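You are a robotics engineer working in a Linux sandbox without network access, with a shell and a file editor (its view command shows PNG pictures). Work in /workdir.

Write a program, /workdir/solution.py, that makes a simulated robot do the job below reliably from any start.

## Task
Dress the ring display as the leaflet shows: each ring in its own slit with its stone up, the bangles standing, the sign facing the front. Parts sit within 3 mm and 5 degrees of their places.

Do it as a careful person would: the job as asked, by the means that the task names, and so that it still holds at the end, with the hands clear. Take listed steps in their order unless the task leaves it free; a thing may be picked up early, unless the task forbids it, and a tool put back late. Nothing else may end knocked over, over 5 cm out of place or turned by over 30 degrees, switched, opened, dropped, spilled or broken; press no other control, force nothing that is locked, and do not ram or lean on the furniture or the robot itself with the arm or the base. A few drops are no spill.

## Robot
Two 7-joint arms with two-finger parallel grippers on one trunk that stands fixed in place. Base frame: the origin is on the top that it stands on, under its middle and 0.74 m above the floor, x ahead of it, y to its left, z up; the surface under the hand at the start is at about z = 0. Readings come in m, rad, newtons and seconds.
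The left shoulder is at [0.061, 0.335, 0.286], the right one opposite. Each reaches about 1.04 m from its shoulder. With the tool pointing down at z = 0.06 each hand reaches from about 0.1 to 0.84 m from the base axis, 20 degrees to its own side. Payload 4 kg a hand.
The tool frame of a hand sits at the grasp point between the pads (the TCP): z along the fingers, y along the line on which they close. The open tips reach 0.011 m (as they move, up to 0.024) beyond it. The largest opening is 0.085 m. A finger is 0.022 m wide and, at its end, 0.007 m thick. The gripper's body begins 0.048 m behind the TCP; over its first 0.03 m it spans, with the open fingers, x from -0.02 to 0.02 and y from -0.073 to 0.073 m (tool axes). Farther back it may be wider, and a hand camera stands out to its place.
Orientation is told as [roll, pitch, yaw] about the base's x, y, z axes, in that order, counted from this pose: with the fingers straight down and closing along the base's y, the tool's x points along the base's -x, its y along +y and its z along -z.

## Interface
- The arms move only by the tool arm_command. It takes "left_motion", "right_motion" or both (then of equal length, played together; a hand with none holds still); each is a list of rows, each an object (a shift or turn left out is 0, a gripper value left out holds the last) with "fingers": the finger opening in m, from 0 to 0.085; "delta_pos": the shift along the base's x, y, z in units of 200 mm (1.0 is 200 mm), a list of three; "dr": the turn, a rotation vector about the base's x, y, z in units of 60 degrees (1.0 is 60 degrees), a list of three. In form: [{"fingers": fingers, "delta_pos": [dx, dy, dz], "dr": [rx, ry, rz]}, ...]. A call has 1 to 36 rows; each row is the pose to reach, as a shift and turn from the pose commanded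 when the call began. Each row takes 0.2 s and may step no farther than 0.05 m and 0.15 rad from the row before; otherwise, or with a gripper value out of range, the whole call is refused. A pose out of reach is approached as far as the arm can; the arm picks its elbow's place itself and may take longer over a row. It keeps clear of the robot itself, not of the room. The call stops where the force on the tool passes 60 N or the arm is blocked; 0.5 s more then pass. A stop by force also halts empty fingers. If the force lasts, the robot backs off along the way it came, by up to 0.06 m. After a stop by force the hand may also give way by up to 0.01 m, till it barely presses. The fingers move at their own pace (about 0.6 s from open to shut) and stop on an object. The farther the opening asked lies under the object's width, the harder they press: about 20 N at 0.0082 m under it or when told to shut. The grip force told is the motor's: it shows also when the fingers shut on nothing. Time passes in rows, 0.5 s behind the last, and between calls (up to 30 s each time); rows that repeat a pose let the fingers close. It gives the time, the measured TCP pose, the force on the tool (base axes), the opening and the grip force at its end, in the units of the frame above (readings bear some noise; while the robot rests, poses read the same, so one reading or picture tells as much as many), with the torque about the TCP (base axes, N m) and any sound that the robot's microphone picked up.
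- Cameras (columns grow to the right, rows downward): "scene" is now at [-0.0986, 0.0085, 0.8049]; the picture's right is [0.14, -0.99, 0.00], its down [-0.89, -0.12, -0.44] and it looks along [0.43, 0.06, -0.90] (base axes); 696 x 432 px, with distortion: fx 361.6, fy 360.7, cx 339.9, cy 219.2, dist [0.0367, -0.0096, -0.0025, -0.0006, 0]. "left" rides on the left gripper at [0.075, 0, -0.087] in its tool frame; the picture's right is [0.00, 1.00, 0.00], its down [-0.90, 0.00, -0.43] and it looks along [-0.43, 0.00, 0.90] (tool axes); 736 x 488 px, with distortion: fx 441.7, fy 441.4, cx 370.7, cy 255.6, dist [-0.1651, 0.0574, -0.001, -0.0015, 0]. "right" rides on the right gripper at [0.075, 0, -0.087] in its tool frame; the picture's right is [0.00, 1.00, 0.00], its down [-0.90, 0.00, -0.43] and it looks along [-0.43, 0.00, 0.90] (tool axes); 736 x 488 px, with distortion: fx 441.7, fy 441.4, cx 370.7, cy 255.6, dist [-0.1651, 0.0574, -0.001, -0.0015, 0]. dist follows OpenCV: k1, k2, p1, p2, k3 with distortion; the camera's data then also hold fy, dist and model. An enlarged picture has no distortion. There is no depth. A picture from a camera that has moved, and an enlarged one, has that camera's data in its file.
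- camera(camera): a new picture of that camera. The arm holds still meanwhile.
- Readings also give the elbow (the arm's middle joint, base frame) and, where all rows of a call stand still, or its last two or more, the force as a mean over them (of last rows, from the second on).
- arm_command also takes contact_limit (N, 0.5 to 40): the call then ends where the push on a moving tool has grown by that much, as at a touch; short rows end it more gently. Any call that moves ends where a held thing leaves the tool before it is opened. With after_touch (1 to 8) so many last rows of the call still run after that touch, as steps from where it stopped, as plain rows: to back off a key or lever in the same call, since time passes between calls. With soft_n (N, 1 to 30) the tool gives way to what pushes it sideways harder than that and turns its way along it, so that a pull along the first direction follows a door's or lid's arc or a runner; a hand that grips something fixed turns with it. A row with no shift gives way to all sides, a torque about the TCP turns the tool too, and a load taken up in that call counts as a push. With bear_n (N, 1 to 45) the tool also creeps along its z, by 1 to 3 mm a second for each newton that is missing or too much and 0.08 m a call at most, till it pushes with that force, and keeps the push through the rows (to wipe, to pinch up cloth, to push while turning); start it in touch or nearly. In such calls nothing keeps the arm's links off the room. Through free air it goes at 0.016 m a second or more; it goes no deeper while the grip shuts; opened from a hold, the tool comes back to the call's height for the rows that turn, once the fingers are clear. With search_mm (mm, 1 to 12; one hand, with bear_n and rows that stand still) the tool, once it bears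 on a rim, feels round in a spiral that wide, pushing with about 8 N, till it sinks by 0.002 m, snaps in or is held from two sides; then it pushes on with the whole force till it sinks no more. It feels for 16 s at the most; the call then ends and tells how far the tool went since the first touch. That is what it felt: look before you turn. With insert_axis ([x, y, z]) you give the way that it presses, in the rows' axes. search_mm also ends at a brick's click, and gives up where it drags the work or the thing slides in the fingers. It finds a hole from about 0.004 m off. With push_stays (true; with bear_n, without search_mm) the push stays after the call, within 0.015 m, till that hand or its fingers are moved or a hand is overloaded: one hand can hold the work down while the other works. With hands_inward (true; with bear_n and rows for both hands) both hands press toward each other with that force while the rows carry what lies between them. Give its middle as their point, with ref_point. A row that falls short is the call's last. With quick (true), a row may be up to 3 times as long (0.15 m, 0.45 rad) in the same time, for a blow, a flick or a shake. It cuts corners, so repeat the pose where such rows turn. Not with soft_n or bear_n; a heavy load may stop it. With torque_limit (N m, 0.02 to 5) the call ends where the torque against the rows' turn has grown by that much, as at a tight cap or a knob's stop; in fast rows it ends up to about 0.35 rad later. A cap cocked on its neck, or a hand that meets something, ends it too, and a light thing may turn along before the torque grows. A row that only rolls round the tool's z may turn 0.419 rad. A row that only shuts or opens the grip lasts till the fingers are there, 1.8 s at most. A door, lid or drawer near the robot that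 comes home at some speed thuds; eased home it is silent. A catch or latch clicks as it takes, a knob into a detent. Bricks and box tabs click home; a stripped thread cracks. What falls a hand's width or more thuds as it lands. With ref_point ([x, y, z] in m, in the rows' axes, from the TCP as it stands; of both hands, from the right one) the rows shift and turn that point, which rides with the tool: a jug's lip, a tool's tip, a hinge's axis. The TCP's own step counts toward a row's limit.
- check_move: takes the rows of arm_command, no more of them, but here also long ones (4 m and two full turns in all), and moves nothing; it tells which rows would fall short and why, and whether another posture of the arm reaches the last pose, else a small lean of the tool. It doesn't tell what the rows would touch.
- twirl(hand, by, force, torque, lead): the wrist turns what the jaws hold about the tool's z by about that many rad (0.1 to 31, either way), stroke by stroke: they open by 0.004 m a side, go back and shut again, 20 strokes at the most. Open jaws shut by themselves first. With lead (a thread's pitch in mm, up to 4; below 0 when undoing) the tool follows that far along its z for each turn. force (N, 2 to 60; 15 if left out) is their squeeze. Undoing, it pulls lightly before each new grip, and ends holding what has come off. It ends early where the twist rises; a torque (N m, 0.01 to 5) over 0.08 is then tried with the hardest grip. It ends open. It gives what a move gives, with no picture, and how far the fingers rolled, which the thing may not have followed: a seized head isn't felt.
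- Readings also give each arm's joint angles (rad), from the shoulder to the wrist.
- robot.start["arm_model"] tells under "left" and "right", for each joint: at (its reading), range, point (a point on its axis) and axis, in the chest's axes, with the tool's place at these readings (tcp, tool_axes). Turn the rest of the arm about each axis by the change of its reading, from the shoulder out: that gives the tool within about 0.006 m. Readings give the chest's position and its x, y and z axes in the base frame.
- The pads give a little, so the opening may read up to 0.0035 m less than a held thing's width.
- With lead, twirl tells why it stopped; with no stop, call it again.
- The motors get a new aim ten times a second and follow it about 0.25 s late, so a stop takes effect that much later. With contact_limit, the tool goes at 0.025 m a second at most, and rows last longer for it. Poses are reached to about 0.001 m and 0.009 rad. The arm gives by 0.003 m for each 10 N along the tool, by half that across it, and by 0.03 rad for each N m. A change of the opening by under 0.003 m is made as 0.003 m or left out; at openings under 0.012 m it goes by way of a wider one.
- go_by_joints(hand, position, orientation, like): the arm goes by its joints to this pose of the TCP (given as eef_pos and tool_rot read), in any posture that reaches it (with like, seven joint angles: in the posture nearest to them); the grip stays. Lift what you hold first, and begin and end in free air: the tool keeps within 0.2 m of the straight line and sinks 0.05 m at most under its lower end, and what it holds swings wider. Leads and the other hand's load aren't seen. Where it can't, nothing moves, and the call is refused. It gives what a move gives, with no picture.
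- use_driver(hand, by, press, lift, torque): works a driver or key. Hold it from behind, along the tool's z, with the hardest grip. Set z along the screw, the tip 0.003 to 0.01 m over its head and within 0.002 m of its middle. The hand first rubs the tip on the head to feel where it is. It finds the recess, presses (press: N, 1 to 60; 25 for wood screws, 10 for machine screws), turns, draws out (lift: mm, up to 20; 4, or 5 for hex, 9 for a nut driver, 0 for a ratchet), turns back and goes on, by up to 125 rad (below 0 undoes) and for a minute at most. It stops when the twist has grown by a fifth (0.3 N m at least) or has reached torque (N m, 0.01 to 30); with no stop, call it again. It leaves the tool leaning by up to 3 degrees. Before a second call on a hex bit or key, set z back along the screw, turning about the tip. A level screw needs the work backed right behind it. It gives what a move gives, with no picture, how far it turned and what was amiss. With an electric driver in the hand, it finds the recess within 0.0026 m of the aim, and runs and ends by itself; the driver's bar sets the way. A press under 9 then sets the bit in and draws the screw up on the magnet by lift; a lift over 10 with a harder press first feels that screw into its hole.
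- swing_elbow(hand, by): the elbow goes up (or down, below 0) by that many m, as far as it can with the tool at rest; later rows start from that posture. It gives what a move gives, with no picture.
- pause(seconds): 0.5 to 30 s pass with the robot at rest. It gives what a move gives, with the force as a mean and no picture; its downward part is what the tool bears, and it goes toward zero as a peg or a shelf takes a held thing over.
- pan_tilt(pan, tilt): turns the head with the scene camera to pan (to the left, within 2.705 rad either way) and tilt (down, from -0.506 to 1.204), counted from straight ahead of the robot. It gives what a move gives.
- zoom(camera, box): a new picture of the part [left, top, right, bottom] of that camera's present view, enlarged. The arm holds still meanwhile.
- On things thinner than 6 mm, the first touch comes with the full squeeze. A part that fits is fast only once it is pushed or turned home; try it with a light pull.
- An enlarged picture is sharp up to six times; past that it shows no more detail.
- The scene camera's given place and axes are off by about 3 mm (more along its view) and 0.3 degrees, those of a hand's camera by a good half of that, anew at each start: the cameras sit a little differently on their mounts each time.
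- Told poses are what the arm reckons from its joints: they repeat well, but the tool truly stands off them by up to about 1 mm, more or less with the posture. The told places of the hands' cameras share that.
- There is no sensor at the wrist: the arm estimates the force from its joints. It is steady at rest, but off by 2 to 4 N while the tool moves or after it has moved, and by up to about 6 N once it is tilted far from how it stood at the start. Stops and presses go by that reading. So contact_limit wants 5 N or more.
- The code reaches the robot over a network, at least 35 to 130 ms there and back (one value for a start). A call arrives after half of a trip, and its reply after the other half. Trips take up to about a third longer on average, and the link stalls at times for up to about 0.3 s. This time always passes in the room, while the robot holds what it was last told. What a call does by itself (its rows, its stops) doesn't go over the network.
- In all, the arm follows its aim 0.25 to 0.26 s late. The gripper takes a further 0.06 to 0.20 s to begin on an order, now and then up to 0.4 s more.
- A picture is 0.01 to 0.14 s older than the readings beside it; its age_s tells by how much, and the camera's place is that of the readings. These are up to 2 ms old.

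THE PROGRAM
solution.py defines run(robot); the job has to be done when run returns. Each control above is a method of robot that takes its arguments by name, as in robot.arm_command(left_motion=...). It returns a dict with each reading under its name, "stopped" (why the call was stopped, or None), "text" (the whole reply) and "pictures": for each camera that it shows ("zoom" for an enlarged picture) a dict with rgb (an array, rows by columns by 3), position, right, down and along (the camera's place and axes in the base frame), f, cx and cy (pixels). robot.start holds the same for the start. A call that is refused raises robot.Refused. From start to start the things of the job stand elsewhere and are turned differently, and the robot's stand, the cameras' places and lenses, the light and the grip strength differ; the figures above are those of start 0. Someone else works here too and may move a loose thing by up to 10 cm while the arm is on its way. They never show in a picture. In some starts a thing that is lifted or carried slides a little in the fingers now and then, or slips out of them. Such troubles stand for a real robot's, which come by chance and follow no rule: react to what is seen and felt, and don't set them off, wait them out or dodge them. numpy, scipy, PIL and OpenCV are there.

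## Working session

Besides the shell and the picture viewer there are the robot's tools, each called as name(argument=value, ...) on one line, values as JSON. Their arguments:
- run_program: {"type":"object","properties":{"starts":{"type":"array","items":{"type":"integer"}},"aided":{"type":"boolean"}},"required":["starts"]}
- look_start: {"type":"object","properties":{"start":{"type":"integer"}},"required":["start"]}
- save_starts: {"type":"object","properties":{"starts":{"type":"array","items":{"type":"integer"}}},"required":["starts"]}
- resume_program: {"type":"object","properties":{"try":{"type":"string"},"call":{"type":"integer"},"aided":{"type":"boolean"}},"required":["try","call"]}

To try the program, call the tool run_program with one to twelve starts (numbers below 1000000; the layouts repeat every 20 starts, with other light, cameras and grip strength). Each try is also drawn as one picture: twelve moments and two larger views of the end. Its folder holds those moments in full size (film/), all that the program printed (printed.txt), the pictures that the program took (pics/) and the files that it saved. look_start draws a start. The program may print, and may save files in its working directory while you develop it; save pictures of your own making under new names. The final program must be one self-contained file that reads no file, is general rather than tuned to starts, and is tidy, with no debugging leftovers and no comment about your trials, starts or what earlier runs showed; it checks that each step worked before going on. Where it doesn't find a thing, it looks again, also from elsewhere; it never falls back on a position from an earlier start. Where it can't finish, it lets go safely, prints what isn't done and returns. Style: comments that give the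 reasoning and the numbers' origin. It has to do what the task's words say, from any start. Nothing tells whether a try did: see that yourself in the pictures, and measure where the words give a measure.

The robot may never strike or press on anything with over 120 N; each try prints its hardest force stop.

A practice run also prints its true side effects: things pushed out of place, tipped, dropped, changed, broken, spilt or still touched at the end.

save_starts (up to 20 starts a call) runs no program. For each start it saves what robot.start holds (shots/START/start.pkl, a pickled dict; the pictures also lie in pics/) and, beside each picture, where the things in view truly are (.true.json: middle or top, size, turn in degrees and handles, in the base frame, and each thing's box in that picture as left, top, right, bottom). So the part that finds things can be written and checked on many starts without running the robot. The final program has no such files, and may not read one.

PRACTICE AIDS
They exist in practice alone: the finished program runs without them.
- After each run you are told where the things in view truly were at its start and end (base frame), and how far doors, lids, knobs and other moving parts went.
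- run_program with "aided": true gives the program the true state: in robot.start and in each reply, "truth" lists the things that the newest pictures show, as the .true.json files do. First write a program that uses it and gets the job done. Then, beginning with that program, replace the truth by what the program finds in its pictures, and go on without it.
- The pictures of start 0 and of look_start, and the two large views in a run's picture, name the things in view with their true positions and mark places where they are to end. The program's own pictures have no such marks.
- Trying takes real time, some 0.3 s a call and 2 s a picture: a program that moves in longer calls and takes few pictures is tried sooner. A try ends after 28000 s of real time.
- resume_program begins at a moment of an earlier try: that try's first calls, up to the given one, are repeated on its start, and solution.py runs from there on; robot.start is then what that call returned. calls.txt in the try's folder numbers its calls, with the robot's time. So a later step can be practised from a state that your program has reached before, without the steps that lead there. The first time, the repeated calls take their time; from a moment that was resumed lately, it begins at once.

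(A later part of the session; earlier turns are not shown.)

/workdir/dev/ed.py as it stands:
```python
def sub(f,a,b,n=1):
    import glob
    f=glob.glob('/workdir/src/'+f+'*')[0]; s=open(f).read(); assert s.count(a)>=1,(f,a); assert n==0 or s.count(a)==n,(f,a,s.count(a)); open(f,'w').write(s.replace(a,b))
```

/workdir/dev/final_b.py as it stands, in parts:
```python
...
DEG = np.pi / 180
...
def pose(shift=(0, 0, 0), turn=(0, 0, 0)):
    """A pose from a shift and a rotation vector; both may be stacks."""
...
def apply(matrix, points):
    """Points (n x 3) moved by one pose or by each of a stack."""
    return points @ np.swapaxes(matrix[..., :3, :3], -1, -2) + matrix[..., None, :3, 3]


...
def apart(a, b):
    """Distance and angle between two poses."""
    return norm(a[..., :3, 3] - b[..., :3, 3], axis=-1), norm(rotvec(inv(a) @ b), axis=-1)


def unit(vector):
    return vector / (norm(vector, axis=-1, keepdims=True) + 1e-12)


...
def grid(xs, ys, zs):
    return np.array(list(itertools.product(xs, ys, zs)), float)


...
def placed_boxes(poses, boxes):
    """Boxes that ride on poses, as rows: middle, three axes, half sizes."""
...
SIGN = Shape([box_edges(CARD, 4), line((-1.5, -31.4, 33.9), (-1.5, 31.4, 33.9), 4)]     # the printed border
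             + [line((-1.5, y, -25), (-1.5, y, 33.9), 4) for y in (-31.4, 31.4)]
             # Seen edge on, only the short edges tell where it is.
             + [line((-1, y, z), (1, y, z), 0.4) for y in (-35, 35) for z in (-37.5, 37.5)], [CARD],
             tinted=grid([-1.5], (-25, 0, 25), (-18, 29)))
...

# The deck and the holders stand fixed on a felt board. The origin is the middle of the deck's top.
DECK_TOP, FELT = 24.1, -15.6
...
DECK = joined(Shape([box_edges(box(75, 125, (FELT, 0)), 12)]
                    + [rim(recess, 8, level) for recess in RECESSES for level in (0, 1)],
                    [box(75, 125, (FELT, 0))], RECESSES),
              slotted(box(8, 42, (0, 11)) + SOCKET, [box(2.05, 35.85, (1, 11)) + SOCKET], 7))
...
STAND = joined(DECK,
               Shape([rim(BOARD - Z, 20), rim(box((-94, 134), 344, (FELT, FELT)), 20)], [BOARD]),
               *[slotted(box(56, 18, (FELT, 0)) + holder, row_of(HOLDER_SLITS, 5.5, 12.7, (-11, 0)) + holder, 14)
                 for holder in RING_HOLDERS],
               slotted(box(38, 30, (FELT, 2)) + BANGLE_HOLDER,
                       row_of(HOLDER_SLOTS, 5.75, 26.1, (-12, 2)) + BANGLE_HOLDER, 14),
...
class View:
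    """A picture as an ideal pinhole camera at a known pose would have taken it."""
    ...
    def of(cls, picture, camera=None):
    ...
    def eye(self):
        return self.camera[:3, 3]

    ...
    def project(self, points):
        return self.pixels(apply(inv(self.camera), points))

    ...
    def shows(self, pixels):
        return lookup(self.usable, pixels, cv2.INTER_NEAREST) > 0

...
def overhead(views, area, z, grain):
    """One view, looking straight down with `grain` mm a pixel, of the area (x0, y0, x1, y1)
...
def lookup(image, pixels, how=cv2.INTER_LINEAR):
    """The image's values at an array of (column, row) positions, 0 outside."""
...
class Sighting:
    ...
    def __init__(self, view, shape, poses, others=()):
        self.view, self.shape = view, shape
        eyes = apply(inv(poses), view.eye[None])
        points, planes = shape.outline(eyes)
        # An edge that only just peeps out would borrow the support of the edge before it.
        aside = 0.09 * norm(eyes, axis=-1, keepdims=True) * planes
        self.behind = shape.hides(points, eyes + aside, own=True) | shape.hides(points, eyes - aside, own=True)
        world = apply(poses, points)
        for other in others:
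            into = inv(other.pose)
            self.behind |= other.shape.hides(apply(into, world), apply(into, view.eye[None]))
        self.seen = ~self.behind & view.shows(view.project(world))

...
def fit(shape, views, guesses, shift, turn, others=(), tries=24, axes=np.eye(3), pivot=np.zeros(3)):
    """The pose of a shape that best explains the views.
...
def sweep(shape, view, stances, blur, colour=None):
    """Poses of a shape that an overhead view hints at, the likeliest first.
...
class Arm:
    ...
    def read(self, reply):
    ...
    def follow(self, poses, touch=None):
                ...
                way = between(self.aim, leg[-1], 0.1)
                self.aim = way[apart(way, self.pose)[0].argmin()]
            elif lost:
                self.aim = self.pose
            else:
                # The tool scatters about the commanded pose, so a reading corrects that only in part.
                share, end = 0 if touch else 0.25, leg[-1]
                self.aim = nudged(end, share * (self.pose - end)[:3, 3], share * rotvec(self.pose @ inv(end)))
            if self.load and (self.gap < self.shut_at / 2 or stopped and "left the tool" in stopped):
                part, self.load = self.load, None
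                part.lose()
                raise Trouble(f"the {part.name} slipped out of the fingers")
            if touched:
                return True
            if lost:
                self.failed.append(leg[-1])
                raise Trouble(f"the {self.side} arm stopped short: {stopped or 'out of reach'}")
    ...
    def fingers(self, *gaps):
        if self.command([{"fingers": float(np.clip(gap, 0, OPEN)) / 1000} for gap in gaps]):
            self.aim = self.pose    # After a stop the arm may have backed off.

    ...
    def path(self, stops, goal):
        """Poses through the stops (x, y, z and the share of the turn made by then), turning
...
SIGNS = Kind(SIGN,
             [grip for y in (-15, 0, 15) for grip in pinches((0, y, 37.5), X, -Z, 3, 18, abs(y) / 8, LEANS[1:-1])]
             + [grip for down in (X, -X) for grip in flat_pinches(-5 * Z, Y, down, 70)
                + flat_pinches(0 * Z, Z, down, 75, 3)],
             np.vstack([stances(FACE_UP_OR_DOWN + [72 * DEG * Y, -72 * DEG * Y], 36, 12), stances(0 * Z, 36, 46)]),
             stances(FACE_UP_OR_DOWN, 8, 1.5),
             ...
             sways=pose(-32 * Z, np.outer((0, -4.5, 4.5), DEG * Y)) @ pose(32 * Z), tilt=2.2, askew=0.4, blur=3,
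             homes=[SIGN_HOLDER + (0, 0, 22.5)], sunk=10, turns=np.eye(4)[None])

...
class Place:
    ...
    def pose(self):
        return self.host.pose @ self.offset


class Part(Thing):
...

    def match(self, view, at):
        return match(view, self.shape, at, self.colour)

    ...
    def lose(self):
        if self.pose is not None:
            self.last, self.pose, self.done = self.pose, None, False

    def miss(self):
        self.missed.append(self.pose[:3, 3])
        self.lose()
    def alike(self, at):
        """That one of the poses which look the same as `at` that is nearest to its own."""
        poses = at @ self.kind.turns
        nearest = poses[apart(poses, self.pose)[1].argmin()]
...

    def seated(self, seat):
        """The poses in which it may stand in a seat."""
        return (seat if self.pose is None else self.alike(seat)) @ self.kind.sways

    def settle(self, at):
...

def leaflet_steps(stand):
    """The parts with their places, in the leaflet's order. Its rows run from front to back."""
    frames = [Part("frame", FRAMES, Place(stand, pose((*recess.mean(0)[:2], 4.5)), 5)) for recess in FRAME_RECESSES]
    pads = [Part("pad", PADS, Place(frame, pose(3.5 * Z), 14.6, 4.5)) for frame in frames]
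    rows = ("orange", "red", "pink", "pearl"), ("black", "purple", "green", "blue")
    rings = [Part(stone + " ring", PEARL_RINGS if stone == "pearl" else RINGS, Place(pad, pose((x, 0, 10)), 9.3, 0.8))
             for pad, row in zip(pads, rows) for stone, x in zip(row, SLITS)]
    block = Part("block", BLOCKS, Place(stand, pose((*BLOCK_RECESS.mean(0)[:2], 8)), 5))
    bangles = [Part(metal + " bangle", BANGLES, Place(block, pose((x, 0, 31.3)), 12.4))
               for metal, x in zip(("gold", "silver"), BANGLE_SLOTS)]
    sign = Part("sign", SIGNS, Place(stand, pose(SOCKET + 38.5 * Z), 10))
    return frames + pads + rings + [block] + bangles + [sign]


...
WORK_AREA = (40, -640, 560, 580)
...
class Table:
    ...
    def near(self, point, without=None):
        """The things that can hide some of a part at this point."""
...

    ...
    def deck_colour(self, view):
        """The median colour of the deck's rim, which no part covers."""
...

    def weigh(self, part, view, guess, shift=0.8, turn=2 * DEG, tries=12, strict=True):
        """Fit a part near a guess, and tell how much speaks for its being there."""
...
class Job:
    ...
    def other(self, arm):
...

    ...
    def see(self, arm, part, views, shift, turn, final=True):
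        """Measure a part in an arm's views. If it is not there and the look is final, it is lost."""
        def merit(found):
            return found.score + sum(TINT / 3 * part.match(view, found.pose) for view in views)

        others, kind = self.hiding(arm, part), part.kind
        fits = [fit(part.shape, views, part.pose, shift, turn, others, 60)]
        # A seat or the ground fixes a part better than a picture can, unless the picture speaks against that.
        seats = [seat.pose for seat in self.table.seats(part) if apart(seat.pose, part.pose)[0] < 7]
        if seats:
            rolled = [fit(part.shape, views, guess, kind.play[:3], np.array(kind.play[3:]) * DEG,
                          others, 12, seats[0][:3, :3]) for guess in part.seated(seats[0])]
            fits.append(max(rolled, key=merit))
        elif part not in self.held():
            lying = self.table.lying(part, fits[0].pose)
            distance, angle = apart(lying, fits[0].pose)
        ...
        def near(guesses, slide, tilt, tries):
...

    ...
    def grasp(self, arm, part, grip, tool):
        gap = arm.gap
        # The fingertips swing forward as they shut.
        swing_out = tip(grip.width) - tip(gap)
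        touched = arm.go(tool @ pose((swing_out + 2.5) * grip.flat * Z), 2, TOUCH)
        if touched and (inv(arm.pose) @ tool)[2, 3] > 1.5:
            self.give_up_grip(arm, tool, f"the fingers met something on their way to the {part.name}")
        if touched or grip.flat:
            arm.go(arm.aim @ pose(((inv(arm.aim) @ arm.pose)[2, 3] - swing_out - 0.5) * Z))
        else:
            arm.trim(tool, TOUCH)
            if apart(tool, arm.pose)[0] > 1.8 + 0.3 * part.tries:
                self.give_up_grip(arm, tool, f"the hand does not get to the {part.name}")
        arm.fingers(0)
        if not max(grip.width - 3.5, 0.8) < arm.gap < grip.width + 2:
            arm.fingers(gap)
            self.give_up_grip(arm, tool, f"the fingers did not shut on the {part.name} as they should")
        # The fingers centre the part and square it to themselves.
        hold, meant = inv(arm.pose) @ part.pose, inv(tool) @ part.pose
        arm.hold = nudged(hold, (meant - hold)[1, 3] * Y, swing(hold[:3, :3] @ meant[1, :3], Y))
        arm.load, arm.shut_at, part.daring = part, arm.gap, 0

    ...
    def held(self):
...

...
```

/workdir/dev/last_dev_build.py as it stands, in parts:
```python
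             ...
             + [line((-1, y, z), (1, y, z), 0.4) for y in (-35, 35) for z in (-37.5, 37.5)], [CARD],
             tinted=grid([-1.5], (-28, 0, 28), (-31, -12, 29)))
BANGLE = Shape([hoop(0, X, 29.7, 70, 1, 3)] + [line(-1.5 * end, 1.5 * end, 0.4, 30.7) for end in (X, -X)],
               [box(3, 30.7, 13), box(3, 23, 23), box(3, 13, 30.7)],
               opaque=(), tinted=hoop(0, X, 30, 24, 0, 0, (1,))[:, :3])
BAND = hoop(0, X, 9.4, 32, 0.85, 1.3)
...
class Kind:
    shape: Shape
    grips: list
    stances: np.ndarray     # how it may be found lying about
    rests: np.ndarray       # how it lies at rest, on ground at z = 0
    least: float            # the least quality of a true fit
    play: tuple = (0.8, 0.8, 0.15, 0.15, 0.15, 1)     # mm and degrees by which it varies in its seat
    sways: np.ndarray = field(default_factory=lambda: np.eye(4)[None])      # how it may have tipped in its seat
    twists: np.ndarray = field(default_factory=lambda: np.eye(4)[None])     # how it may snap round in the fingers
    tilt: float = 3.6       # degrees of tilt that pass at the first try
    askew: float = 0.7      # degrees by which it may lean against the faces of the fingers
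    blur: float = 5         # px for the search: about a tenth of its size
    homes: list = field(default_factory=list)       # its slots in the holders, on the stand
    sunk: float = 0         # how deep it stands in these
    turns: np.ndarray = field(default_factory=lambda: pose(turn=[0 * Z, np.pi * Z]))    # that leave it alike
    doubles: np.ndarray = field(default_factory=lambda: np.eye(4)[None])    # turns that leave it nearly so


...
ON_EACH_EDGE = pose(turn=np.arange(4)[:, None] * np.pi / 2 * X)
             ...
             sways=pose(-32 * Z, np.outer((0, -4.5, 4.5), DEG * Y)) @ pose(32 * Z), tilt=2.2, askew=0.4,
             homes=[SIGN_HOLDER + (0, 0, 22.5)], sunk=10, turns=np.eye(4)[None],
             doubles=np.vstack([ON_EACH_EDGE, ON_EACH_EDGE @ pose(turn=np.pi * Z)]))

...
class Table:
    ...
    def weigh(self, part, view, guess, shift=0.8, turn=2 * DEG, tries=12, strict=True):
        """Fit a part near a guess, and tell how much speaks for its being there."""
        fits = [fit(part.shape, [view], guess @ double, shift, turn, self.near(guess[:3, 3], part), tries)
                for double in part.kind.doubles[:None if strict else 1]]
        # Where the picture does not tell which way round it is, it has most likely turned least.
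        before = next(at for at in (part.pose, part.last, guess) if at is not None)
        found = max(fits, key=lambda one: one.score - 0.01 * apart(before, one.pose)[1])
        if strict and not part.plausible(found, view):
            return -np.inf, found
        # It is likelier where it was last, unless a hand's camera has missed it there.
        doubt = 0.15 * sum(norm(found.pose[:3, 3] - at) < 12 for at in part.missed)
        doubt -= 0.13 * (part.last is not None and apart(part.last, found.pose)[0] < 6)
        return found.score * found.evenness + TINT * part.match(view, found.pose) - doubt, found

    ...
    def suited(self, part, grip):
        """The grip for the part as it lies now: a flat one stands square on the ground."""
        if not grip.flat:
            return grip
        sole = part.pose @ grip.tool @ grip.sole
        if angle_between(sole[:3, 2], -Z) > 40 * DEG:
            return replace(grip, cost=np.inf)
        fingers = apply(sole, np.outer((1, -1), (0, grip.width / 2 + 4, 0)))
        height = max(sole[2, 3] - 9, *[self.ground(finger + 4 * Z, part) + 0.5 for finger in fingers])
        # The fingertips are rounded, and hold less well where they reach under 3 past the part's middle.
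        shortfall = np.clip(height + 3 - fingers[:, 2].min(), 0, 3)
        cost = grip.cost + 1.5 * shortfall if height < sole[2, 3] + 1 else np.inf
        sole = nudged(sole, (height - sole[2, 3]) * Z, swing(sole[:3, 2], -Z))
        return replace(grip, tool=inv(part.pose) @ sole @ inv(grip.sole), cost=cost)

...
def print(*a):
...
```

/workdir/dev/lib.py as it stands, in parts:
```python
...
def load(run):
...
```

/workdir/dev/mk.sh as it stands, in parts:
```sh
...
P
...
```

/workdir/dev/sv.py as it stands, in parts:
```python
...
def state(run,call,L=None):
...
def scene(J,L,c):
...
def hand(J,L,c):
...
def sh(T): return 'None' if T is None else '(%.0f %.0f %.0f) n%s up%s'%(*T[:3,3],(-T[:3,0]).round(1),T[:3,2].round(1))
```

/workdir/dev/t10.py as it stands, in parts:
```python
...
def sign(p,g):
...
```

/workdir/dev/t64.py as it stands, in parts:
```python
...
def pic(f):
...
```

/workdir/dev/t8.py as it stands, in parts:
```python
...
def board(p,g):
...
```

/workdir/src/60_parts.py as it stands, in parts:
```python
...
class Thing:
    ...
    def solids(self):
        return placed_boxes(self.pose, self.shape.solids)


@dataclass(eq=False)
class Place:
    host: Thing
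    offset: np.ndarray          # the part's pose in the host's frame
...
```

View /workdir/v/a.png

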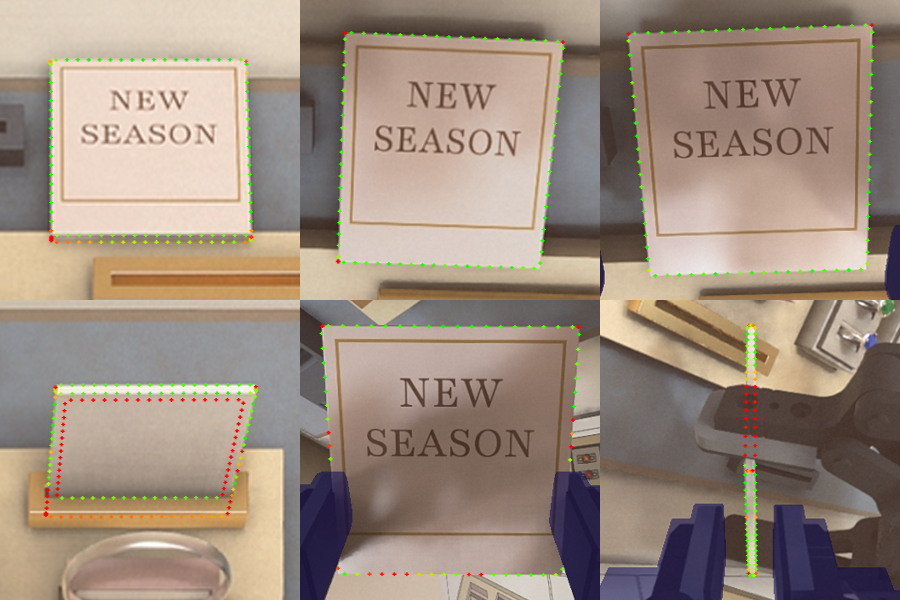

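```bash
cd /workdir; cat dev/lib.py | head -20; dev/mk.sh final; cat > dev/t66.py <<'E'
from sv import *
import os
from t64 import pic
WORD=grid([-1.5],np.arange(-15,16,1.5),range(13,23,2))
print(WORD[:3],WORD.shape)
def ink(v,at):
    ways=at@SIGNS.doubles
    facing=-unit(apply(inv(ways),v.eye[None]))[:,0,0]
    s=np.log(lookup(v.rgb,v.project(apply(ways,WORD))).mean(-1)+5).reshape(8,21,5)
    return 'f%.2f '%facing[0]+' '.join('%3.0f'%x for x in (1000*abs(np.diff(s,axis=1)).mean((1,2)))[facing>0])
def one(d):
    fs=sorted(glob.glob(d+'/pics/*_zoom.png'),key=lambda f:int(os.path.basename(f).split('_')[0])); out=[]
    for which,some in (('first',fs[:8]),('last',fs[-8:])):
        v=overhead([View.of(pic(f)) for f in some],WORK_AREA,20,0.7); T=Table(None); sign=T.parts[-1]
        if which=='first':
            f=fit(STAND,[v],sweep(DECK,v,pose(DECK_TOP*Z,np.arange(-45,46,5)[:,None]*DEG*Z),8)[:3],5,DEG); st=f.pose
        T.stand.pose=st
        seat=st@pose(SIGNS.homes[0]) if which=='first' else sign.place.pose
        out.append(ink(v,fit(SIGN,[v],seat,0.8,5*DEG,T.near(seat[:3,3],sign),12).pose))
    return os.path.basename(d)[9:]+' '+' | '.join(out)
if __name__=='__main__':
    run='041_start130'; L=load(run)
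    R=lambda p,e: pose(p,Rotation.from_euler('xyz',e,True).as_rotvec())
    for c,h in ((697,0),(712,1),(716,1),(788,0),(738,1),(749,1),(20,0),(42,1),(47,1)):
        J,_,B=state(run,c+20,L); T=J.table; sign=T.parts[-1]
        at=R((376.2,-46.5,17.9),(0,-76,0)) if 690<c<720 else sign.place.pose if c==788 else R((360.3,-70,90),(19,-37.8,121.7)) if c>720 else R((341.1,250.4,9.4),(-165.7,89.7,-169.2))
        v=hand(J,L,c-B)[1] if h else scene(J,L,c-B)
        print(c,ink(v,at))
    from multiprocessing import Pool
    R=Pool(4).map(one,sorted(glob.glob('/workdir/runs/034*')+glob.glob('/workdir/runs/035*')))
    for a in R: print(a)
E
cd dev; python3 t66.py; cp final_b.py ../solution.py
```

```text
import glob,pickle,time,sys,json,types
import numpy as np
SRC=''.join(open(f).read() for f in sorted(glob.glob('/workdir/src/[0-9]*.py')))
exec(compile(SRC,'src','exec'),globals())
np.set_printoptions(precision=2,suppress=True,linewidth=180)
def draw(view,items,s=2,crop=None,blur=1,others=(),size=None):
    im=view.rgb[...,::-1].copy(); im[view.usable==0]=im[view.usable==0]//2+np.uint8([40,0,0])
    allu=[]
    marks=[]
    for shape,T in items:
        sg=Sighting(view,shape,T[None],others); sup=sg.measure(T[None],blur)[0][0]
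        P,_=shape.outline(apply(inv(T),view.eye[None])[None]); u=view.project(apply(T,P[0])); allu.append(u)
        marks+=[(a,b) for a,b,c in zip(u,sup,sg.seen[0]) if c]
    x0=y0=0
    if crop:
        u=np.vstack(allu); c=(u.min(0)+u.max(0))/2; h=max((u.max(0)-u.min(0)).max()/2+crop,10); x0,y0=c-h; s=(size or 480)/(2*h)
        im=cv2.warpAffine(im,np.array([[s,0,(.5-x0)*s-.5],[0,s,(.5-y0)*s-.5]]),(size or 480,)*2,flags=cv2.INTER_CUBIC)
    else: im=cv2.resize(im,None,fx=s,fy=s,interpolation=cv2.INTER_CUBIC)
    for a,b in marks:
        cv2.circle(im,tuple(int(x) for x in ((a-(x0,y0)+.5)*s-.5)*16),20,(0,int(255*min(1,b*1.5)),int(255*min(1,2*(1-b)))),-1,16,4)
2025 solution.py
[[ -1.5 -15.   13. ]
 [ -1.5 -15.   15. ]
 [ -1.5 -15.   17. ]] (105, 3)
697 f-0.70   5  54 158  65
712 f-0.99   6  69 183  82
716 f-0.98  13  63 187  85
788 f0.50   9  12  11  12
738 f-0.96  22  66 189  80
749 f-0.01  33  49  55  56
20 f0.84 146  56   4  68
42 f0.95 163  56  13  80
47 f0.88 184  60  29  85
106 f0.62 139  72   5  95 | f0.47 212  66  11  82
107 f0.61  98  55   8  66 | f0.56 110  54  10  63
108 f0.62 145  93  15 103 | f0.47 207  70  14  86
109 f0.57 125  66   8  72 | f0.44 172  52  12  65
110 f0.62 116  56  11  68 | f0.50 179  52  11  66
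111 f0.61 121  56   6  73 | f0.48 162  55   9  65
112 f0.62 166  77  10  96 | f0.45 202  64  16  88
113 f0.62 143  76   6 100 | f0.45 207  63  13  71
124 f0.61 122  80  14  91 | f0.54 140  76  17  89
125 f0.62 141  67  10  85 | f0.43 181  59  15  73
134 f0.62 155  79   6  87 | f0.48 228  73  10  88
137 f0.62 134  71   8  88 | f0.49 200  62  12  86
108 f0.62 159  91  15 104 | f0.47 244  79  17  94
121 f0.62 136  74   9  93 | f0.47 203  57   9  80
128 f0.61 191  73  15  97 | f0.50 235  76  12  83
129 f0.58 137  65   8  81 | f0.42 172  55  16  57
130 f0.62 115  49  11  61 | f0.55  46  45  10  62
135 f0.62 102  54   6  68 | f0.48 164  48   9  61
136 f0.62 134  54   6  72 | f0.48 177  54  10  66
139 f0.62 116  56   6  71 | f0.48 165  50   8  65
144 f0.60 115  80   8  84 | f0.46 211  62  10  80
145 f0.62 135  59   7  78 | f0.44 193  55  13  68
148 f0.62 133  74   7  87 | f0.47 212  57  10  75
154 f0.61 121  56   8  72 | f0.47 174  61  11  66
```

```bash
cd /workdir; ls runs | wc -l; ls runs/035_start128; cat runs/035_start1*/printed.txt | sed 's/[a-z]* ring/ring/' | sort | uniq -c | sort -rn | head -30
```

```text
114
calls.txt
film
film.png
pics
printed.txt
solution.py
     11 The display is dressed.
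      7 Setback: the fingers did not shut on the sign as they should.
      7 Setback: no room for the fingers at the sign.
      5 Setback: the sign did not go in.
      4 Setback: the sign is not where it was.
      3 Setback: the sign slipped out of the fingers.
      2 Setback: the ring slipped out of the fingers.
      2 Setback: the ring has slid in the fingers.
      2 Setback: the ring did not go in.
      2 Setback: the pad slipped out of the fingers.
      2 Setback: the frame is not where it was.
      1 Setback: the silver bangle slipped out of the fingers.
      1 Setback: the silver bangle did not go in.
      1 Setback: the pad is not where it was.
      1 Setback: the pad has slid in the fingers.
      1 Setback: the pad did not go in.
      1 Setback: the left arm stopped short: out of reach.
      1 Setback: no way for the left arm.
      1 Setback: no room or no reach for the hand at the ring.
      1 Setback: no room for the fingers at the ring.
      1 Not done: sign.
```

```bash
cd /workdir; for d in runs/*/; do f=$d/printed.txt; e=$d/events.txt; if [ -f $e ]; then x=$(grep -m1 -E "TROUBLE the (frame|pad|block).*not where" $e | cut -c1-60); else x=$(grep -n -m1 -E "the (frame|pad|block).*not where" $f 2>/dev/null); fi; [ -n "$x" ] && echo "$(basename $d) $x"; done
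```

```text
018_start0  115  148.2 TROUBLE the frame is not where it was
023_start22   59   89.2 TROUBLE the frame is not where it was
024_start40  122  158.6 TROUBLE the frame is not where it was
024_start42  132  182.1 TROUBLE the pad is not where it was
025_start43   89  107.7 TROUBLE the frame is not where it was
025_start47  143  191.6 TROUBLE the pad is not where it was
026_start52  406  548.7 TROUBLE the block is not where it was
026_start53   91  128.0 TROUBLE the frame is not where it was
026_start56   95  134.6 TROUBLE the frame is not where it was
026_start58  499  626.1 TROUBLE the block is not where it was
026_start66   95  143.6 TROUBLE the frame is not where it was
026_start67   48   79.9 TROUBLE the frame is not where it was
028_start68  631  832.1 TROUBLE the block is not where it was
028_start71   83  109.3 TROUBLE the frame is not where it was
028_start81  131  176.6 TROUBLE the pad is not where it was
028_start83  146  171.5 TROUBLE the pad is not where it was
029_start104 1:Setback: the frame is not where it was.
029_start115 1:Setback: the frame is not where it was.
029_start119 1:Setback: the frame is not where it was.
034_start134 1:Setback: the frame is not where it was.
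035_start139 1:Setback: the frame is not where it was.
035_start145 1:Setback: the pad is not where it was.
035_start154 1:Setback: the frame is not where it was.
```

```bash
cd /workdir; python3 - <<'E'
import sys; sys.path.insert(0,'dev')
from ed import sub
sub('20','# The deck and the holders stand fixed on a felt board. The origin is the middle of the deck\'s top.',
 '# The stand is a felt board with the deck and the holders on it. The deck is loose, so nothing may\n# push it aside. The origin is the middle of its top.')
sub('20','''             tinted=grid([-1.5], (-28, 0, 28), (-31, -12, 29)))
''','''             tinted=grid([-1.5], (-28, 0, 28), (-31, -12, 29)))
# Five rows of points across the first of the sign's two words.
WORD = grid([-1.5], np.linspace(-15, 15, 21), range(13, 23, 2))
''')
sub('50','''            if self.load and (self.gap < self.shut_at / 2 or stopped and "left the tool" in stopped):''',
'''            empty = self.gap < max(self.shut_at / 2, self.shut_at - 8)
            if self.load and (empty or stopped and "left the tool" in stopped):''')
sub('90','''        arm.fingers(0)
''','''        # Fingers that miss a wide part must not sweep on into its neighbours. They press in full from 8.2 under.
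        arm.fingers(grip.width - 12 if grip.width > 25 else 0)
''')
sub('70','''        shortfall = np.clip(height + 3 - fingers[:, 2].min(), 0, 3)
        cost = grip.cost + 1.5 * shortfall if height < sole[2, 3] + 1 else np.inf
''','''        shortfall = height + 3 - fingers[:, 2].min()
        cost = grip.cost + 1.5 * np.clip(shortfall, 0, 3) if height < sole[2, 3] + 1 and shortfall < 7 else np.inf
''')
sub('70','''        fits = [fit(part.shape, [view], guess @ double, shift, turn, self.near(guess[:3, 3], part), tries)
                for double in part.kind.doubles[:None if strict else 1]]
        # Where the picture does not tell which way round it is, it has most likely turned least.
        before = next(at for at in (part.pose, part.last, guess) if at is not None)
        found = max(fits, key=lambda one: one.score - 0.01 * apart(before, one.pose)[1])
''','''        found = part.fitted([view], guess, shift, turn, self.near(guess[:3, 3], part), tries)
''')
sub('90','''        fits = [fit(part.shape, views, part.pose, shift, turn, others, 60)]
''','''        # The other hand's fingers could pass for the sign's lettering.
        fitted = Part.fitted if part in self.held() else type(part).fitted
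        fits = [fitted(part, views, part.pose, shift, turn, others, 60)]
''')
sub('60','''    def match(self, view, at):
''','''    def fitted(self, views, guess, *limits):
        return fit(self.shape, views, guess, *limits)

    def match(self, view, at):
''')
sub('60','''        if self.pose is not None:
            ways = self.alike(seat) @ self.kind.doubles
            seat = ways[apart(ways, self.pose)[1].argmin()]
        return seat @ self.kind.sways
''','''        return (seat if self.pose is None else self.alike(seat)) @ self.kind.sways
''')
sub('60','''def leaflet_steps(stand):
''','''class Sign(Part):
    """A card's outline is nearly the same eight ways round. Its lettering tells which way it is."""
    TURNS = np.vstack([ON_EACH_EDGE, ON_EACH_EDGE @ pose(turn=np.pi * Z)])

    def nearest(self, ways):
        """The ways round in the order of how little it would have turned to get there."""
        before = self.last if self.pose is None else self.pose
        return ways if before is None else ways[apart(ways, before)[1].argsort()]

    def fitted(self, views, guess, *limits):
        found, view = super().fitted(views, guess, *limits), views[0]
        ways = found.pose @ self.TURNS
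        facing = -unit(apply(inv(ways), view.eye[None]))[:, 0, 0]
        pixels = view.project(apply(ways[facing > 0], WORD))
        if facing.max() < 0.35 or not view.shows(pixels).all():
            return found
        shades = np.log(lookup(view.rgb, pixels).mean(-1) + 5).reshape(len(pixels), -1, 5)
        # From point to point the word changes the brightness by 10 % or more, blank card by under 2 %.
        ink = abs(np.diff(shades, axis=1)).mean((1, 2))
        # Of its back, only the outline tells how it stands.
        ways = ways[facing > 0][[ink.argmax()]] if ink.max() > 0.04 else self.nearest(ways[facing < 0])[:2]
        return max((fit(SIGN, views, way, *limits) for way in ways), key=lambda one: one.score)

    def seated(self, seat):
        return self.nearest(seat @ self.TURNS[::2])[0] @ self.kind.sways


def leaflet_steps(stand):
''')
sub('60','''sign = Part("sign",''','''sign = Sign("sign",''')
sub('60','''turns=np.eye(4)[None],
             doubles=np.vstack([ON_EACH_EDGE, ON_EACH_EDGE @ pose(turn=np.pi * Z)]))''','''turns=np.eye(4)[None])''')
sub('60','''    doubles: np.ndarray = field(default_factory=lambda: np.eye(4)[None])    # turns that leave it nearly so
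''','')
E
diff <(cat dev/final_b.py) <(cat src/[0-9]*.py) | head -330
```

```text
271c271,274
< SIGN = Shape([box_edges(CARD, 4), line((-1.5, -31.4, 33.9), (-1.5, 31.4, 33.9), 4)]     # the printed border
---
> SIGN = Shape([line((x, -35, z), (x, 35, z), 4) for x in (-1.5, 1.5) for z in (-37.5, 37.5)]
>              + [line((x, y, -37.5), (x, y, 37.5), 4) for x in (-1.5, 1.5) for y in (-35, 35)]
>              # The printed border, which stops well short of the foot.
>              + [line((-1.5, -31.4, z), (-1.5, 31.4, z), 4) for z in (-25, 33.9)]
275c278,280
<              tinted=grid([-1.5], (-25, 0, 25), (-18, 29)))
---
>              tinted=grid([-1.5], (-28, 0, 28), (-31, -12, 29)))
> # Five rows of points across the first of the sign's two words.
> WORD = grid([-1.5], np.linspace(-15, 15, 21), range(13, 23, 2))
289c294,295
< # The deck and the holders stand fixed on a felt board. The origin is the middle of the deck's top.
---
> # The stand is a felt board with the deck and the holders on it. The deck is loose, so nothing may
> # push it aside. The origin is the middle of its top.
616,617c622,623
<     """How like a colour the values are, from 0 to 1. Shade matters less than hue."""
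<     ratios = np.log((rgb + np.float32(5)) / np.float32(colour + 5))
---
>     """How like a colour, or the likest of several, the values are, from 0 to 1. Shade matters less than hue."""
>     ratios = np.log((rgb[..., None, :] + np.float32(5)) / np.float32(colour + 5))
619c625
<     return np.exp(-(((ratios - 0.7 * shade) / 0.2) ** 2).sum(-1))
---
>     return np.exp(-(((ratios - 0.7 * shade) / 0.2) ** 2).sum(-1)).max(-1)
837c843,844
<             if self.load and (self.gap < self.shut_at / 2 or stopped and "left the tool" in stopped):
---
>             empty = self.gap < max(self.shut_at / 2, self.shut_at - 8)
>             if self.load and (empty or stopped and "left the tool" in stopped):
1114c1121,1122
< FACE_UP_OR_DOWN = [np.pi / 2 * Y, -np.pi / 2 * Y]
---
> ON_EACH_EDGE = pose(turn=np.arange(4)[:, None] * np.pi / 2 * X)
> CARD_LEANS = stances(np.outer((90, 76, 62, 46, 25, 0), -DEG * Y), 36, 20)
1116,1120c1124,1131
<              [grip for y in (-15, 0, 15) for grip in pinches((0, y, 37.5), X, -Z, 3, 18, abs(y) / 8, LEANS[1:-1])]
<              + [grip for down in (X, -X) for grip in flat_pinches(-5 * Z, Y, down, 70)
<                 + flat_pinches(0 * Z, Z, down, 75, 3)],
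<              np.vstack([stances(FACE_UP_OR_DOWN + [72 * DEG * Y, -72 * DEG * Y], 36, 12), stances(0 * Z, 36, 46)]),
<              stances(FACE_UP_OR_DOWN, 8, 1.5),
---
>              all_round([grip for y in (-15, 0, 15)
>                         for grip in pinches((0, y, 37.5), X, -Z, 3, 18, abs(y) / 8, LEANS)], 4)
>              # Lying flat, it holds better by its top and foot than by its sides. Taken off its
>              # middle, it leaves room for the other hand.
>              + [grip for down in (X, -X) for off in (-21, 0, 21) for grip in
>                 flat_pinches(off * Y, Z, down, 75, 3 * (not off)) + flat_pinches(off * Z, Y, down, 70, 9)],
>              np.vstack([CARD_LEANS, CARD_LEANS @ ON_EACH_EDGE[1]]),
>              stances([np.pi / 2 * Y, -np.pi / 2 * Y], 8, 1.5),
1123c1134
<              sways=pose(-32 * Z, np.outer((0, -4.5, 4.5), DEG * Y)) @ pose(32 * Z), tilt=2.2, askew=0.4, blur=3,
---
>              sways=pose(-32 * Z, np.outer((0, -4.5, 4.5), DEG * Y)) @ pose(32 * Z), tilt=2.2, askew=0.4,
1130,1131c1141,1143
<            "gold": (0.87, 0.79, 0.66), "silver": (0.83, 0.82, 0.86), "sign": (0.9, 0.85, 0.96),
<            "frame": (0.78, 0.82, 0.92), "pad": (0.79, 0.81, 0.89), "block": (0.97, 0.9, 1.01)}
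---
>            "gold": (0.87, 0.79, 0.66), "silver": (0.83, 0.82, 0.86),
>            "frame": (0.78, 0.82, 0.92), "pad": (0.79, 0.81, 0.89), "block": (0.97, 0.9, 1.01),
>            "sign": ((0.9, 0.85, 0.96), (1.09, 1.17, 1.35))}     # its face and its blank back
1167a1180,1182
>     def fitted(self, views, guess, *limits):
>         return fit(self.shape, views, guess, *limits)
> 
1215a1231,1257
> class Sign(Part):
>     """A card's outline is nearly the same eight ways round. Its lettering tells which way it is."""
>     TURNS = np.vstack([ON_EACH_EDGE, ON_EACH_EDGE @ pose(turn=np.pi * Z)])
> 
>     def nearest(self, ways):
>         """The ways round in the order of how little it would have turned to get there."""
>         before = self.last if self.pose is None else self.pose
>         return ways if before is None else ways[apart(ways, before)[1].argsort()]
> 
>     def fitted(self, views, guess, *limits):
>         found, view = super().fitted(views, guess, *limits), views[0]
>         ways = found.pose @ self.TURNS
>         facing = -unit(apply(inv(ways), view.eye[None]))[:, 0, 0]
>         pixels = view.project(apply(ways[facing > 0], WORD))
>         if facing.max() < 0.35 or not view.shows(pixels).all():
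>             return found
>         shades = np.log(lookup(view.rgb, pixels).mean(-1) + 5).reshape(len(pixels), -1, 5)
>         # From point to point the word changes the brightness by 10 % or more, blank card by under 2 %.
>         ink = abs(np.diff(shades, axis=1)).mean((1, 2))
>         # Of its back, only the outline tells how it stands.
>         ways = ways[facing > 0][[ink.argmax()]] if ink.max() > 0.04 else self.nearest(ways[facing < 0])[:2]
>         return max((fit(SIGN, views, way, *limits) for way in ways), key=lambda one: one.score)
> 
>     def seated(self, seat):
>         return self.nearest(seat @ self.TURNS[::2])[0] @ self.kind.sways
> 
> 
1226c1268
<     sign = Part("sign", SIGNS, Place(stand, pose(SOCKET + 38.5 * Z), 10))
---
>     sign = Sign("sign", SIGNS, Place(stand, pose(SOCKET + 38.5 * Z), 10))
1336,1339c1378,1381
<         rest.blank(apply(self.leaflet.pose, corners(box(0, 212, (-2, 303)))))
<         rest.blank(apply(self.basket.pose, corners(box(136, 111, (0, 90)))))
<         for pedestal in PEDESTALS:
<             rest.blank(np.vstack([corners(solid) for solid in pedestal]))
---
>         for hull in [apply(self.leaflet.pose, corners(box(0, 212, (-2, 303)))),
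>                      apply(self.basket.pose, corners(box(136, 111, (0, 90)))),
>                      *[np.vstack([corners(solid) for solid in pedestal]) for pedestal in PEDESTALS]]:
>             rest.blank(np.minimum(hull, view.eye + (np.inf, np.inf, -20)))      # A hand's camera is lower than these.
1349c1391
<         found = fit(part.shape, [view], guess, shift, turn, self.near(guess[:3, 3], part), tries)
---
>         found = part.fitted([view], guess, shift, turn, self.near(guess[:3, 3], part), tries)
1395a1438,1441
>                 if part.kind is SIGNS:
>                     # A plain card has much the same outline in many stances; only a close fit tells them apart.
>                     hints = [fit(SIGN, [rest], nudged(SIGNS.stances, (hint - SIGNS.stances)[:, :3, 3]), 8, 8 * DEG).pose
>                              for hint in hints[:4]]
1430c1476,1479
<         height = max(part.pose[2, 3] - 9, *[self.ground(finger + 4 * Z, part) + 0.5 for finger in fingers])
---
>         height = max(sole[2, 3] - 9, *[self.ground(finger + 4 * Z, part) + 0.5 for finger in fingers])
>         # The fingertips are rounded, and hold less well where they reach under 3 past the part's middle.
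>         shortfall = height + 3 - fingers[:, 2].min()
>         cost = grip.cost + 1.5 * np.clip(shortfall, 0, 3) if height < sole[2, 3] + 1 and shortfall < 7 else np.inf
1432d1480
<         cost = grip.cost if height < part.pose[2, 3] + 1 else np.inf
1683c1731,1733
<         fits = [fit(part.shape, views, part.pose, shift, turn, others, 60)]
---
>         # The other hand's fingers could pass for the sign's lettering.
>         fitted = Part.fitted if part in self.held() else type(part).fitted
>         fits = [fitted(part, views, part.pose, shift, turn, others, 60)]
1695a1746,1747
>         # A flat part in the other hand is seen edge on, and half hidden.
>         edge_on = kind in (SIGNS, BANGLES) and part in self.held()
1702c1754
<             mistaken = found.evenness < 0.3
---
>             mistaken = found.evenness < 0.3 and not edge_on
1704c1756
<         least = kind.least * (0.8 if seats and not kind.homes else 1)
---
>         least = kind.least * (0.8 if edge_on or seats and not kind.homes else 1)
1851c1903
<             arm.go(arm.aim @ pose(((inv(arm.aim) @ arm.pose)[2, 3] - swing_out - 0.5) * Z))
---
>             arm.go(arm.aim @ pose(((inv(arm.aim) @ arm.pose)[2, 3] - swing_out - 0.2) * Z))
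1856c1908,1909
<         arm.fingers(0)
---
>         # Fingers that miss a wide part must not sweep on into its neighbours. They press in full from 8.2 under.
>         arm.fingers(grip.width - 12 if grip.width > 25 else 0)
```

```bash
cd /workdir; python3 - <<'E'
import sys; sys.path.insert(0,'dev')
from ed import sub
sub('90','''        # The other hand's fingers could pass for the sign's lettering.
        fitted = Part.fitted if part in self.held() else type(part).fitted
        fits = [fitted(part, views, part.pose, shift, turn, others, 60)]
''','''        fits = [part.fitted(views, part.pose, shift, turn, others, 60)]
''')
sub('30','''            into = inv(other.pose)
            self.behind |= other.shape.hides(apply(into, world), apply(into, view.eye[None]))
''','''            self.behind |= other.hides(world, view.eye)
''')
sub('60','''        return placed_boxes(self.pose, self.shape.solids)

''','''        return placed_boxes(self.pose, self.shape.solids)

    def hides(self, points, eye):
        return self.shape.hides(apply(inv(self.pose), points), apply(inv(self.pose), eye[None]))

''')
sub('60','''    def fitted(self, views, guess, *limits):
        return fit(self.shape, views, guess, *limits)
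''','''    def fitted(self, views, guess, shift, turn, others, tries):
        return fit(self.shape, views, guess, shift, turn, others, tries)
''')
s=open('src/60_parts.py').read()
a=s.index('    def fitted(self, views, guess, *limits):\n        found, view'); b=s.index('    def seated(self, seat):\n        return self.nearest')
s=s[:a]+'''    def read(self, view, at, others):
        """The ways round that the side in view allows; none if it shows too little."""
        ways = at @ self.TURNS
        facing = -unit(apply(inv(ways), view.eye[None]))[:, 0, 0]
        fronts, backs = ways[facing > 0], ways[facing < 0]
        points = apply(fronts, WORD)
        if (facing.max() < 0.35 or not view.shows(view.project(points)).all()
                or any(other.hides(points, view.eye).any() for other in others)):
            return []
        shades = np.log(lookup(view.rgb, view.project(points)).mean(-1) + 5).reshape(len(fronts), -1, 5)
        # From point to point the word changes the brightness by 10 % or more, blank card by under 2 %.
        ink = abs(np.diff(shades, axis=1)).mean((1, 2))
        return [fronts[ink.argmax()]] if ink.max() > 0.04 else self.nearest(backs)[:2]

    def fitted(self, views, guess, shift, turn, others, tries):
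        found = super().fitted(views, guess, shift, turn, others, tries)
        fits = [fit(SIGN, views, way, shift, turn, others, tries) for way in self.read(views[0], found.pose, others)]
        return max(fits, key=lambda one: one.score, default=found)

'''+s[b:]
s=s.replace("# its face and its blank back","# standing, and lying in full light")
open('src/60_parts.py','w').write(s)
E
dev/mk.sh final; cat > dev/t67.py <<'E'
from sv import *
import os
from t64 import pic
def one(d):
    fs=sorted(glob.glob(d+'/pics/*_zoom.png'),key=lambda f:int(os.path.basename(f).split('_')[0])); out=[]
    for which,some in (('first',fs[:8]),('last',fs[-8:])):
        v=overhead([View.of(pic(f)) for f in some],WORK_AREA,20,0.7); T=Table(None); sign=T.parts[-1]
        if which=='first':
            f=fit(STAND,[v],sweep(DECK,v,pose(DECK_TOP*Z,np.arange(-45,46,5)[:,None]*DEG*Z),8)[:3],5,DEG); st=f.pose
        T.stand.pose=st; v.white=T.deck_colour(v)
        seat=st@pose(SIGNS.homes[0]) if which=='first' else sign.place.pose
        if which=='last':
            for p in T.parts[:-1]: p.pose=p.place.pose
        r=[]
        for db in Sign.TURNS[::2]:
            e,f=T.weigh(sign,v,seat@db,turn=5*DEG); r.append('%.0f'%(apart(f.pose,seat)[1]/DEG)+('!' if e<0 else ''))
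        out.append(' '.join(r))
    return os.path.basename(d)[9:]+': '+' | '.join(out)
if __name__=='__main__':
    run='041_start130'; L=load(run)
    R=lambda p,e: pose(p,Rotation.from_euler('xyz',e,True).as_rotvec())
    for c,h in ((697,0),(712,1),(716,1),(788,0),(738,1),(749,1),(20,0),(42,1),(47,1)):
        J,_,B=state(run,c+20,L); T=J.table; sign=T.parts[-1]
        at=R((376.2,-46.5,17.9),(0,-76,0)) if 690<c<720 else sign.place.pose if c==788 else R((360.3,-70,90),(19,-37.8,121.7)) if c>720 else R((341.1,250.4,9.4),(-165.7,89.7,-169.2))
        v=hand(J,L,c-B)[1] if h else scene(J,L,c-B); sign.pose=at
        f=sign.fitted([v],at,3,7*DEG,T.near(at[:3,3],sign),24); print(c,sh(at),'->',sh(f.pose),'q%.2f'%f.quality)
    from multiprocessing import Pool
    R=Pool(4).map(one,sorted(glob.glob('/workdir/runs/029*')+glob.glob('/workdir/runs/034*')+glob.glob('/workdir/runs/035*')))
    for i in range(0,len(R),3): print('    '.join(R[i:i+3]))
E
cd dev; python3 t67.py; cp final_b.py ../solution.py; cat t62.py >/dev/null; python3 t62.py 041_start130 25
```

```text
2058 solution.py
697 (376 -46 18) n[-0.2 -0.  -1. ] up[-1.  -0.   0.2] -> (377 -47 16) n[ 0.2 -0.   1. ] up[ 1.  -0.  -0.2] q0.69
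712 (376 -46 18) n[-0.2 -0.  -1. ] up[-1.  -0.   0.2] -> (377 -47 17) n[0.3 0.  1. ] up[ 1.  -0.  -0.3] q0.77
716 (376 -46 18) n[-0.2 -0.  -1. ] up[-1.  -0.   0.2] -> (376 -47 18) n[ 0.2 -0.   1. ] up[ 1.   0.  -0.2] q0.75
788 (320 -68 63) n[-1. -0. -0.] up[0. 0. 1.] -> (317 -68 61) n[ 1.   0.  -0.1] up[-0.1  0.  -1. ] q0.64
738 (360 -70 90) n[ 0.4 -0.7 -0.6] up[ 0.6 -0.3  0.7] -> (360 -70 90) n[-0.4  0.6  0.6] up[-0.6  0.3 -0.7] q0.60
749 (360 -70 90) n[ 0.4 -0.7 -0.6] up[ 0.6 -0.3  0.7] -> (360 -69 89) n[ 0.4 -0.7 -0.6] up[ 0.5 -0.4  0.8] q0.58
20 (341 250 9) n[0. 0. 1.] up[ 1.  -0.1 -0. ] -> (343 252 6) n[0. 0. 1.] up[ 1.  -0.1 -0. ] q0.70
42 (341 250 9) n[0. 0. 1.] up[ 1.  -0.1 -0. ] -> (341 250 9) n[ 0. -0.  1.] up[ 1.  -0.1 -0. ] q0.76
47 (341 250 9) n[0. 0. 1.] up[ 1.  -0.1 -0. ] -> (341 250 9) n[0. 0. 1.] up[ 1.  -0.1 -0. ] q0.76
100: 5 79 5 5 | 4 4 4 4    101: 5 5 5 5 | 1 1 1 1    102: 6 6 99 99 | 2 2 2 2
103: 6 91 85 85 | 4 4 4 4    104: 6 4 6 6 | 1 1 1 1    105: 5 5 91 91 | 3 3 3 3
114: 6 6 6 6 | 2 2 2 2    115: 6 6 6 6 | 2 2 2 2    116: 5 5 102! 102! | 4 4 4 4
117: 6 91 91 91 | 2 2 2 2    118: 6 6 6 6 | 3 1 3 3    119: 6 5 5 5 | 1 0 0 0
106: 6 6 6 6 | 2 2 2 2    107: 5 5 99! 99! | 4 4 4 4    108: 5 93! 5 5 | 2 2 2 2
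109: 5 5 5 5 | 0 0 1 1    110: 5 5 5 5 | 0 4 4 4    111: 5 99! 5 5 | 2 2 2 2
112: 5 5 91 91 | 3 3 3 3    113: 6 91 98 98 | 3 3 3 3    124: 6 6 6 6 | 4 1 1 1
125: 5 6 5 5 | 4 4 4 4    134: 6 6 6 6 | 2 2 2 2    137: 6 92 92 92 | 1 3 3 3
108: 5 5 5 5 | 2 2 2 2    121: 6 6 6 6 | 2 2 2 2    128: 6 94 96 96 | 0 4 4 4
129: 5 90 90 90 | 2 2 2 2    130: 5 5 5 5 | 98! 93! 97! 97!    135: 5 5 92 92 | 2 1 2 2
136: 5 5 97! 97! | 1 1 1 1    139: 6 6 6 6 | 2 2 2 2    144: 6 5 5 5 | 2 2 2 2
145: 5 92 5 5 | 4 4 4 4    148: 6 6 6 6 | 2 2 2 2    154: 5 5 5 5 | 2 2 2 2
65 True None 26s
139 True (319 -68 62) n[-1.   0.  -0.1] up[-0.1  0.   1. ] 26s
165 True (351 -49 25) n[-0.4 -0.  -0.9] up[-0.9 -0.   0.4] 28s
238 True (321 -68 63) n[-1. -0. -0.] up[-0.  0.  1.] 7s
264 True (386 18 56) n[-1.  -0.1 -0. ] up[-0.  -0.1  1. ] 28s
289 True (393 19 46) n[-1.  -0.1 -0. ] up[-0.  -0.1  1. ] 27s
310 True (413 53 52) n[-0.   1.   0.1] up[ 0.2 -0.1  1. ] 27s
331 True None 28s
352 True (431 22 30) n[ 0.5 -0.  -0.9] up[0.9 0.  0.5] 28s
374 True (431 21 30) n[ 0.5 -0.1 -0.9] up[ 0.9 -0.   0.5] 27s
428 True (306 250 12) n[0. 0. 1.] up[-1.   0.1  0. ] 27s
498 True (321 -69 62) n[-1.  0. -0.] up[-0.  0.  1.] 7s
525 True (411 1 12) n[0.4 0.  0.9] up[ 0.9 -0.  -0.4] 26s
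565 True (426 5 14) n[ 0.2 -0.2  1. ] up[ 1.  -0.  -0.2] 26s
671 True (322 -68 62) n[-1.  0. -0.] up[-0. -0.  1.] 7s
697 True (376 -47 17) n[ 0.3 -0.   1. ] up[ 1.  -0.  -0.3] 27s
788 True (316 -68 62) n[ 1.   0.  -0.1] up[-0.1  0.  -1. ] 7s
814 True (321 -36 73) n[-1.   0.1 -0.1] up[-0.1  0.1  1. ] 29s
838 True (294 -40 21) n[ 0.5  0.  -0.9] up[0.9 0.  0.5] 28s
862 True (294 -41 21) n[ 0.5 -0.  -0.9] up[0.9 0.  0.5] 21s
894 True (322 -36 73) n[-1.   0.1 -0.1] up[-0.1  0.1  1. ] 28s
900 False (347 -41 28) n[ 0.5 -0.   0.9] up[ 0.9  0.  -0.5] 25s
935 True (355 -43 49) n[-1.  -0.  -0.2] up[-0.  1. -0.] 24s
980 True (329 -40 8) n[ 0.9  0.  -0.4] up[ 0.4 -0.   0.9] 24s
```

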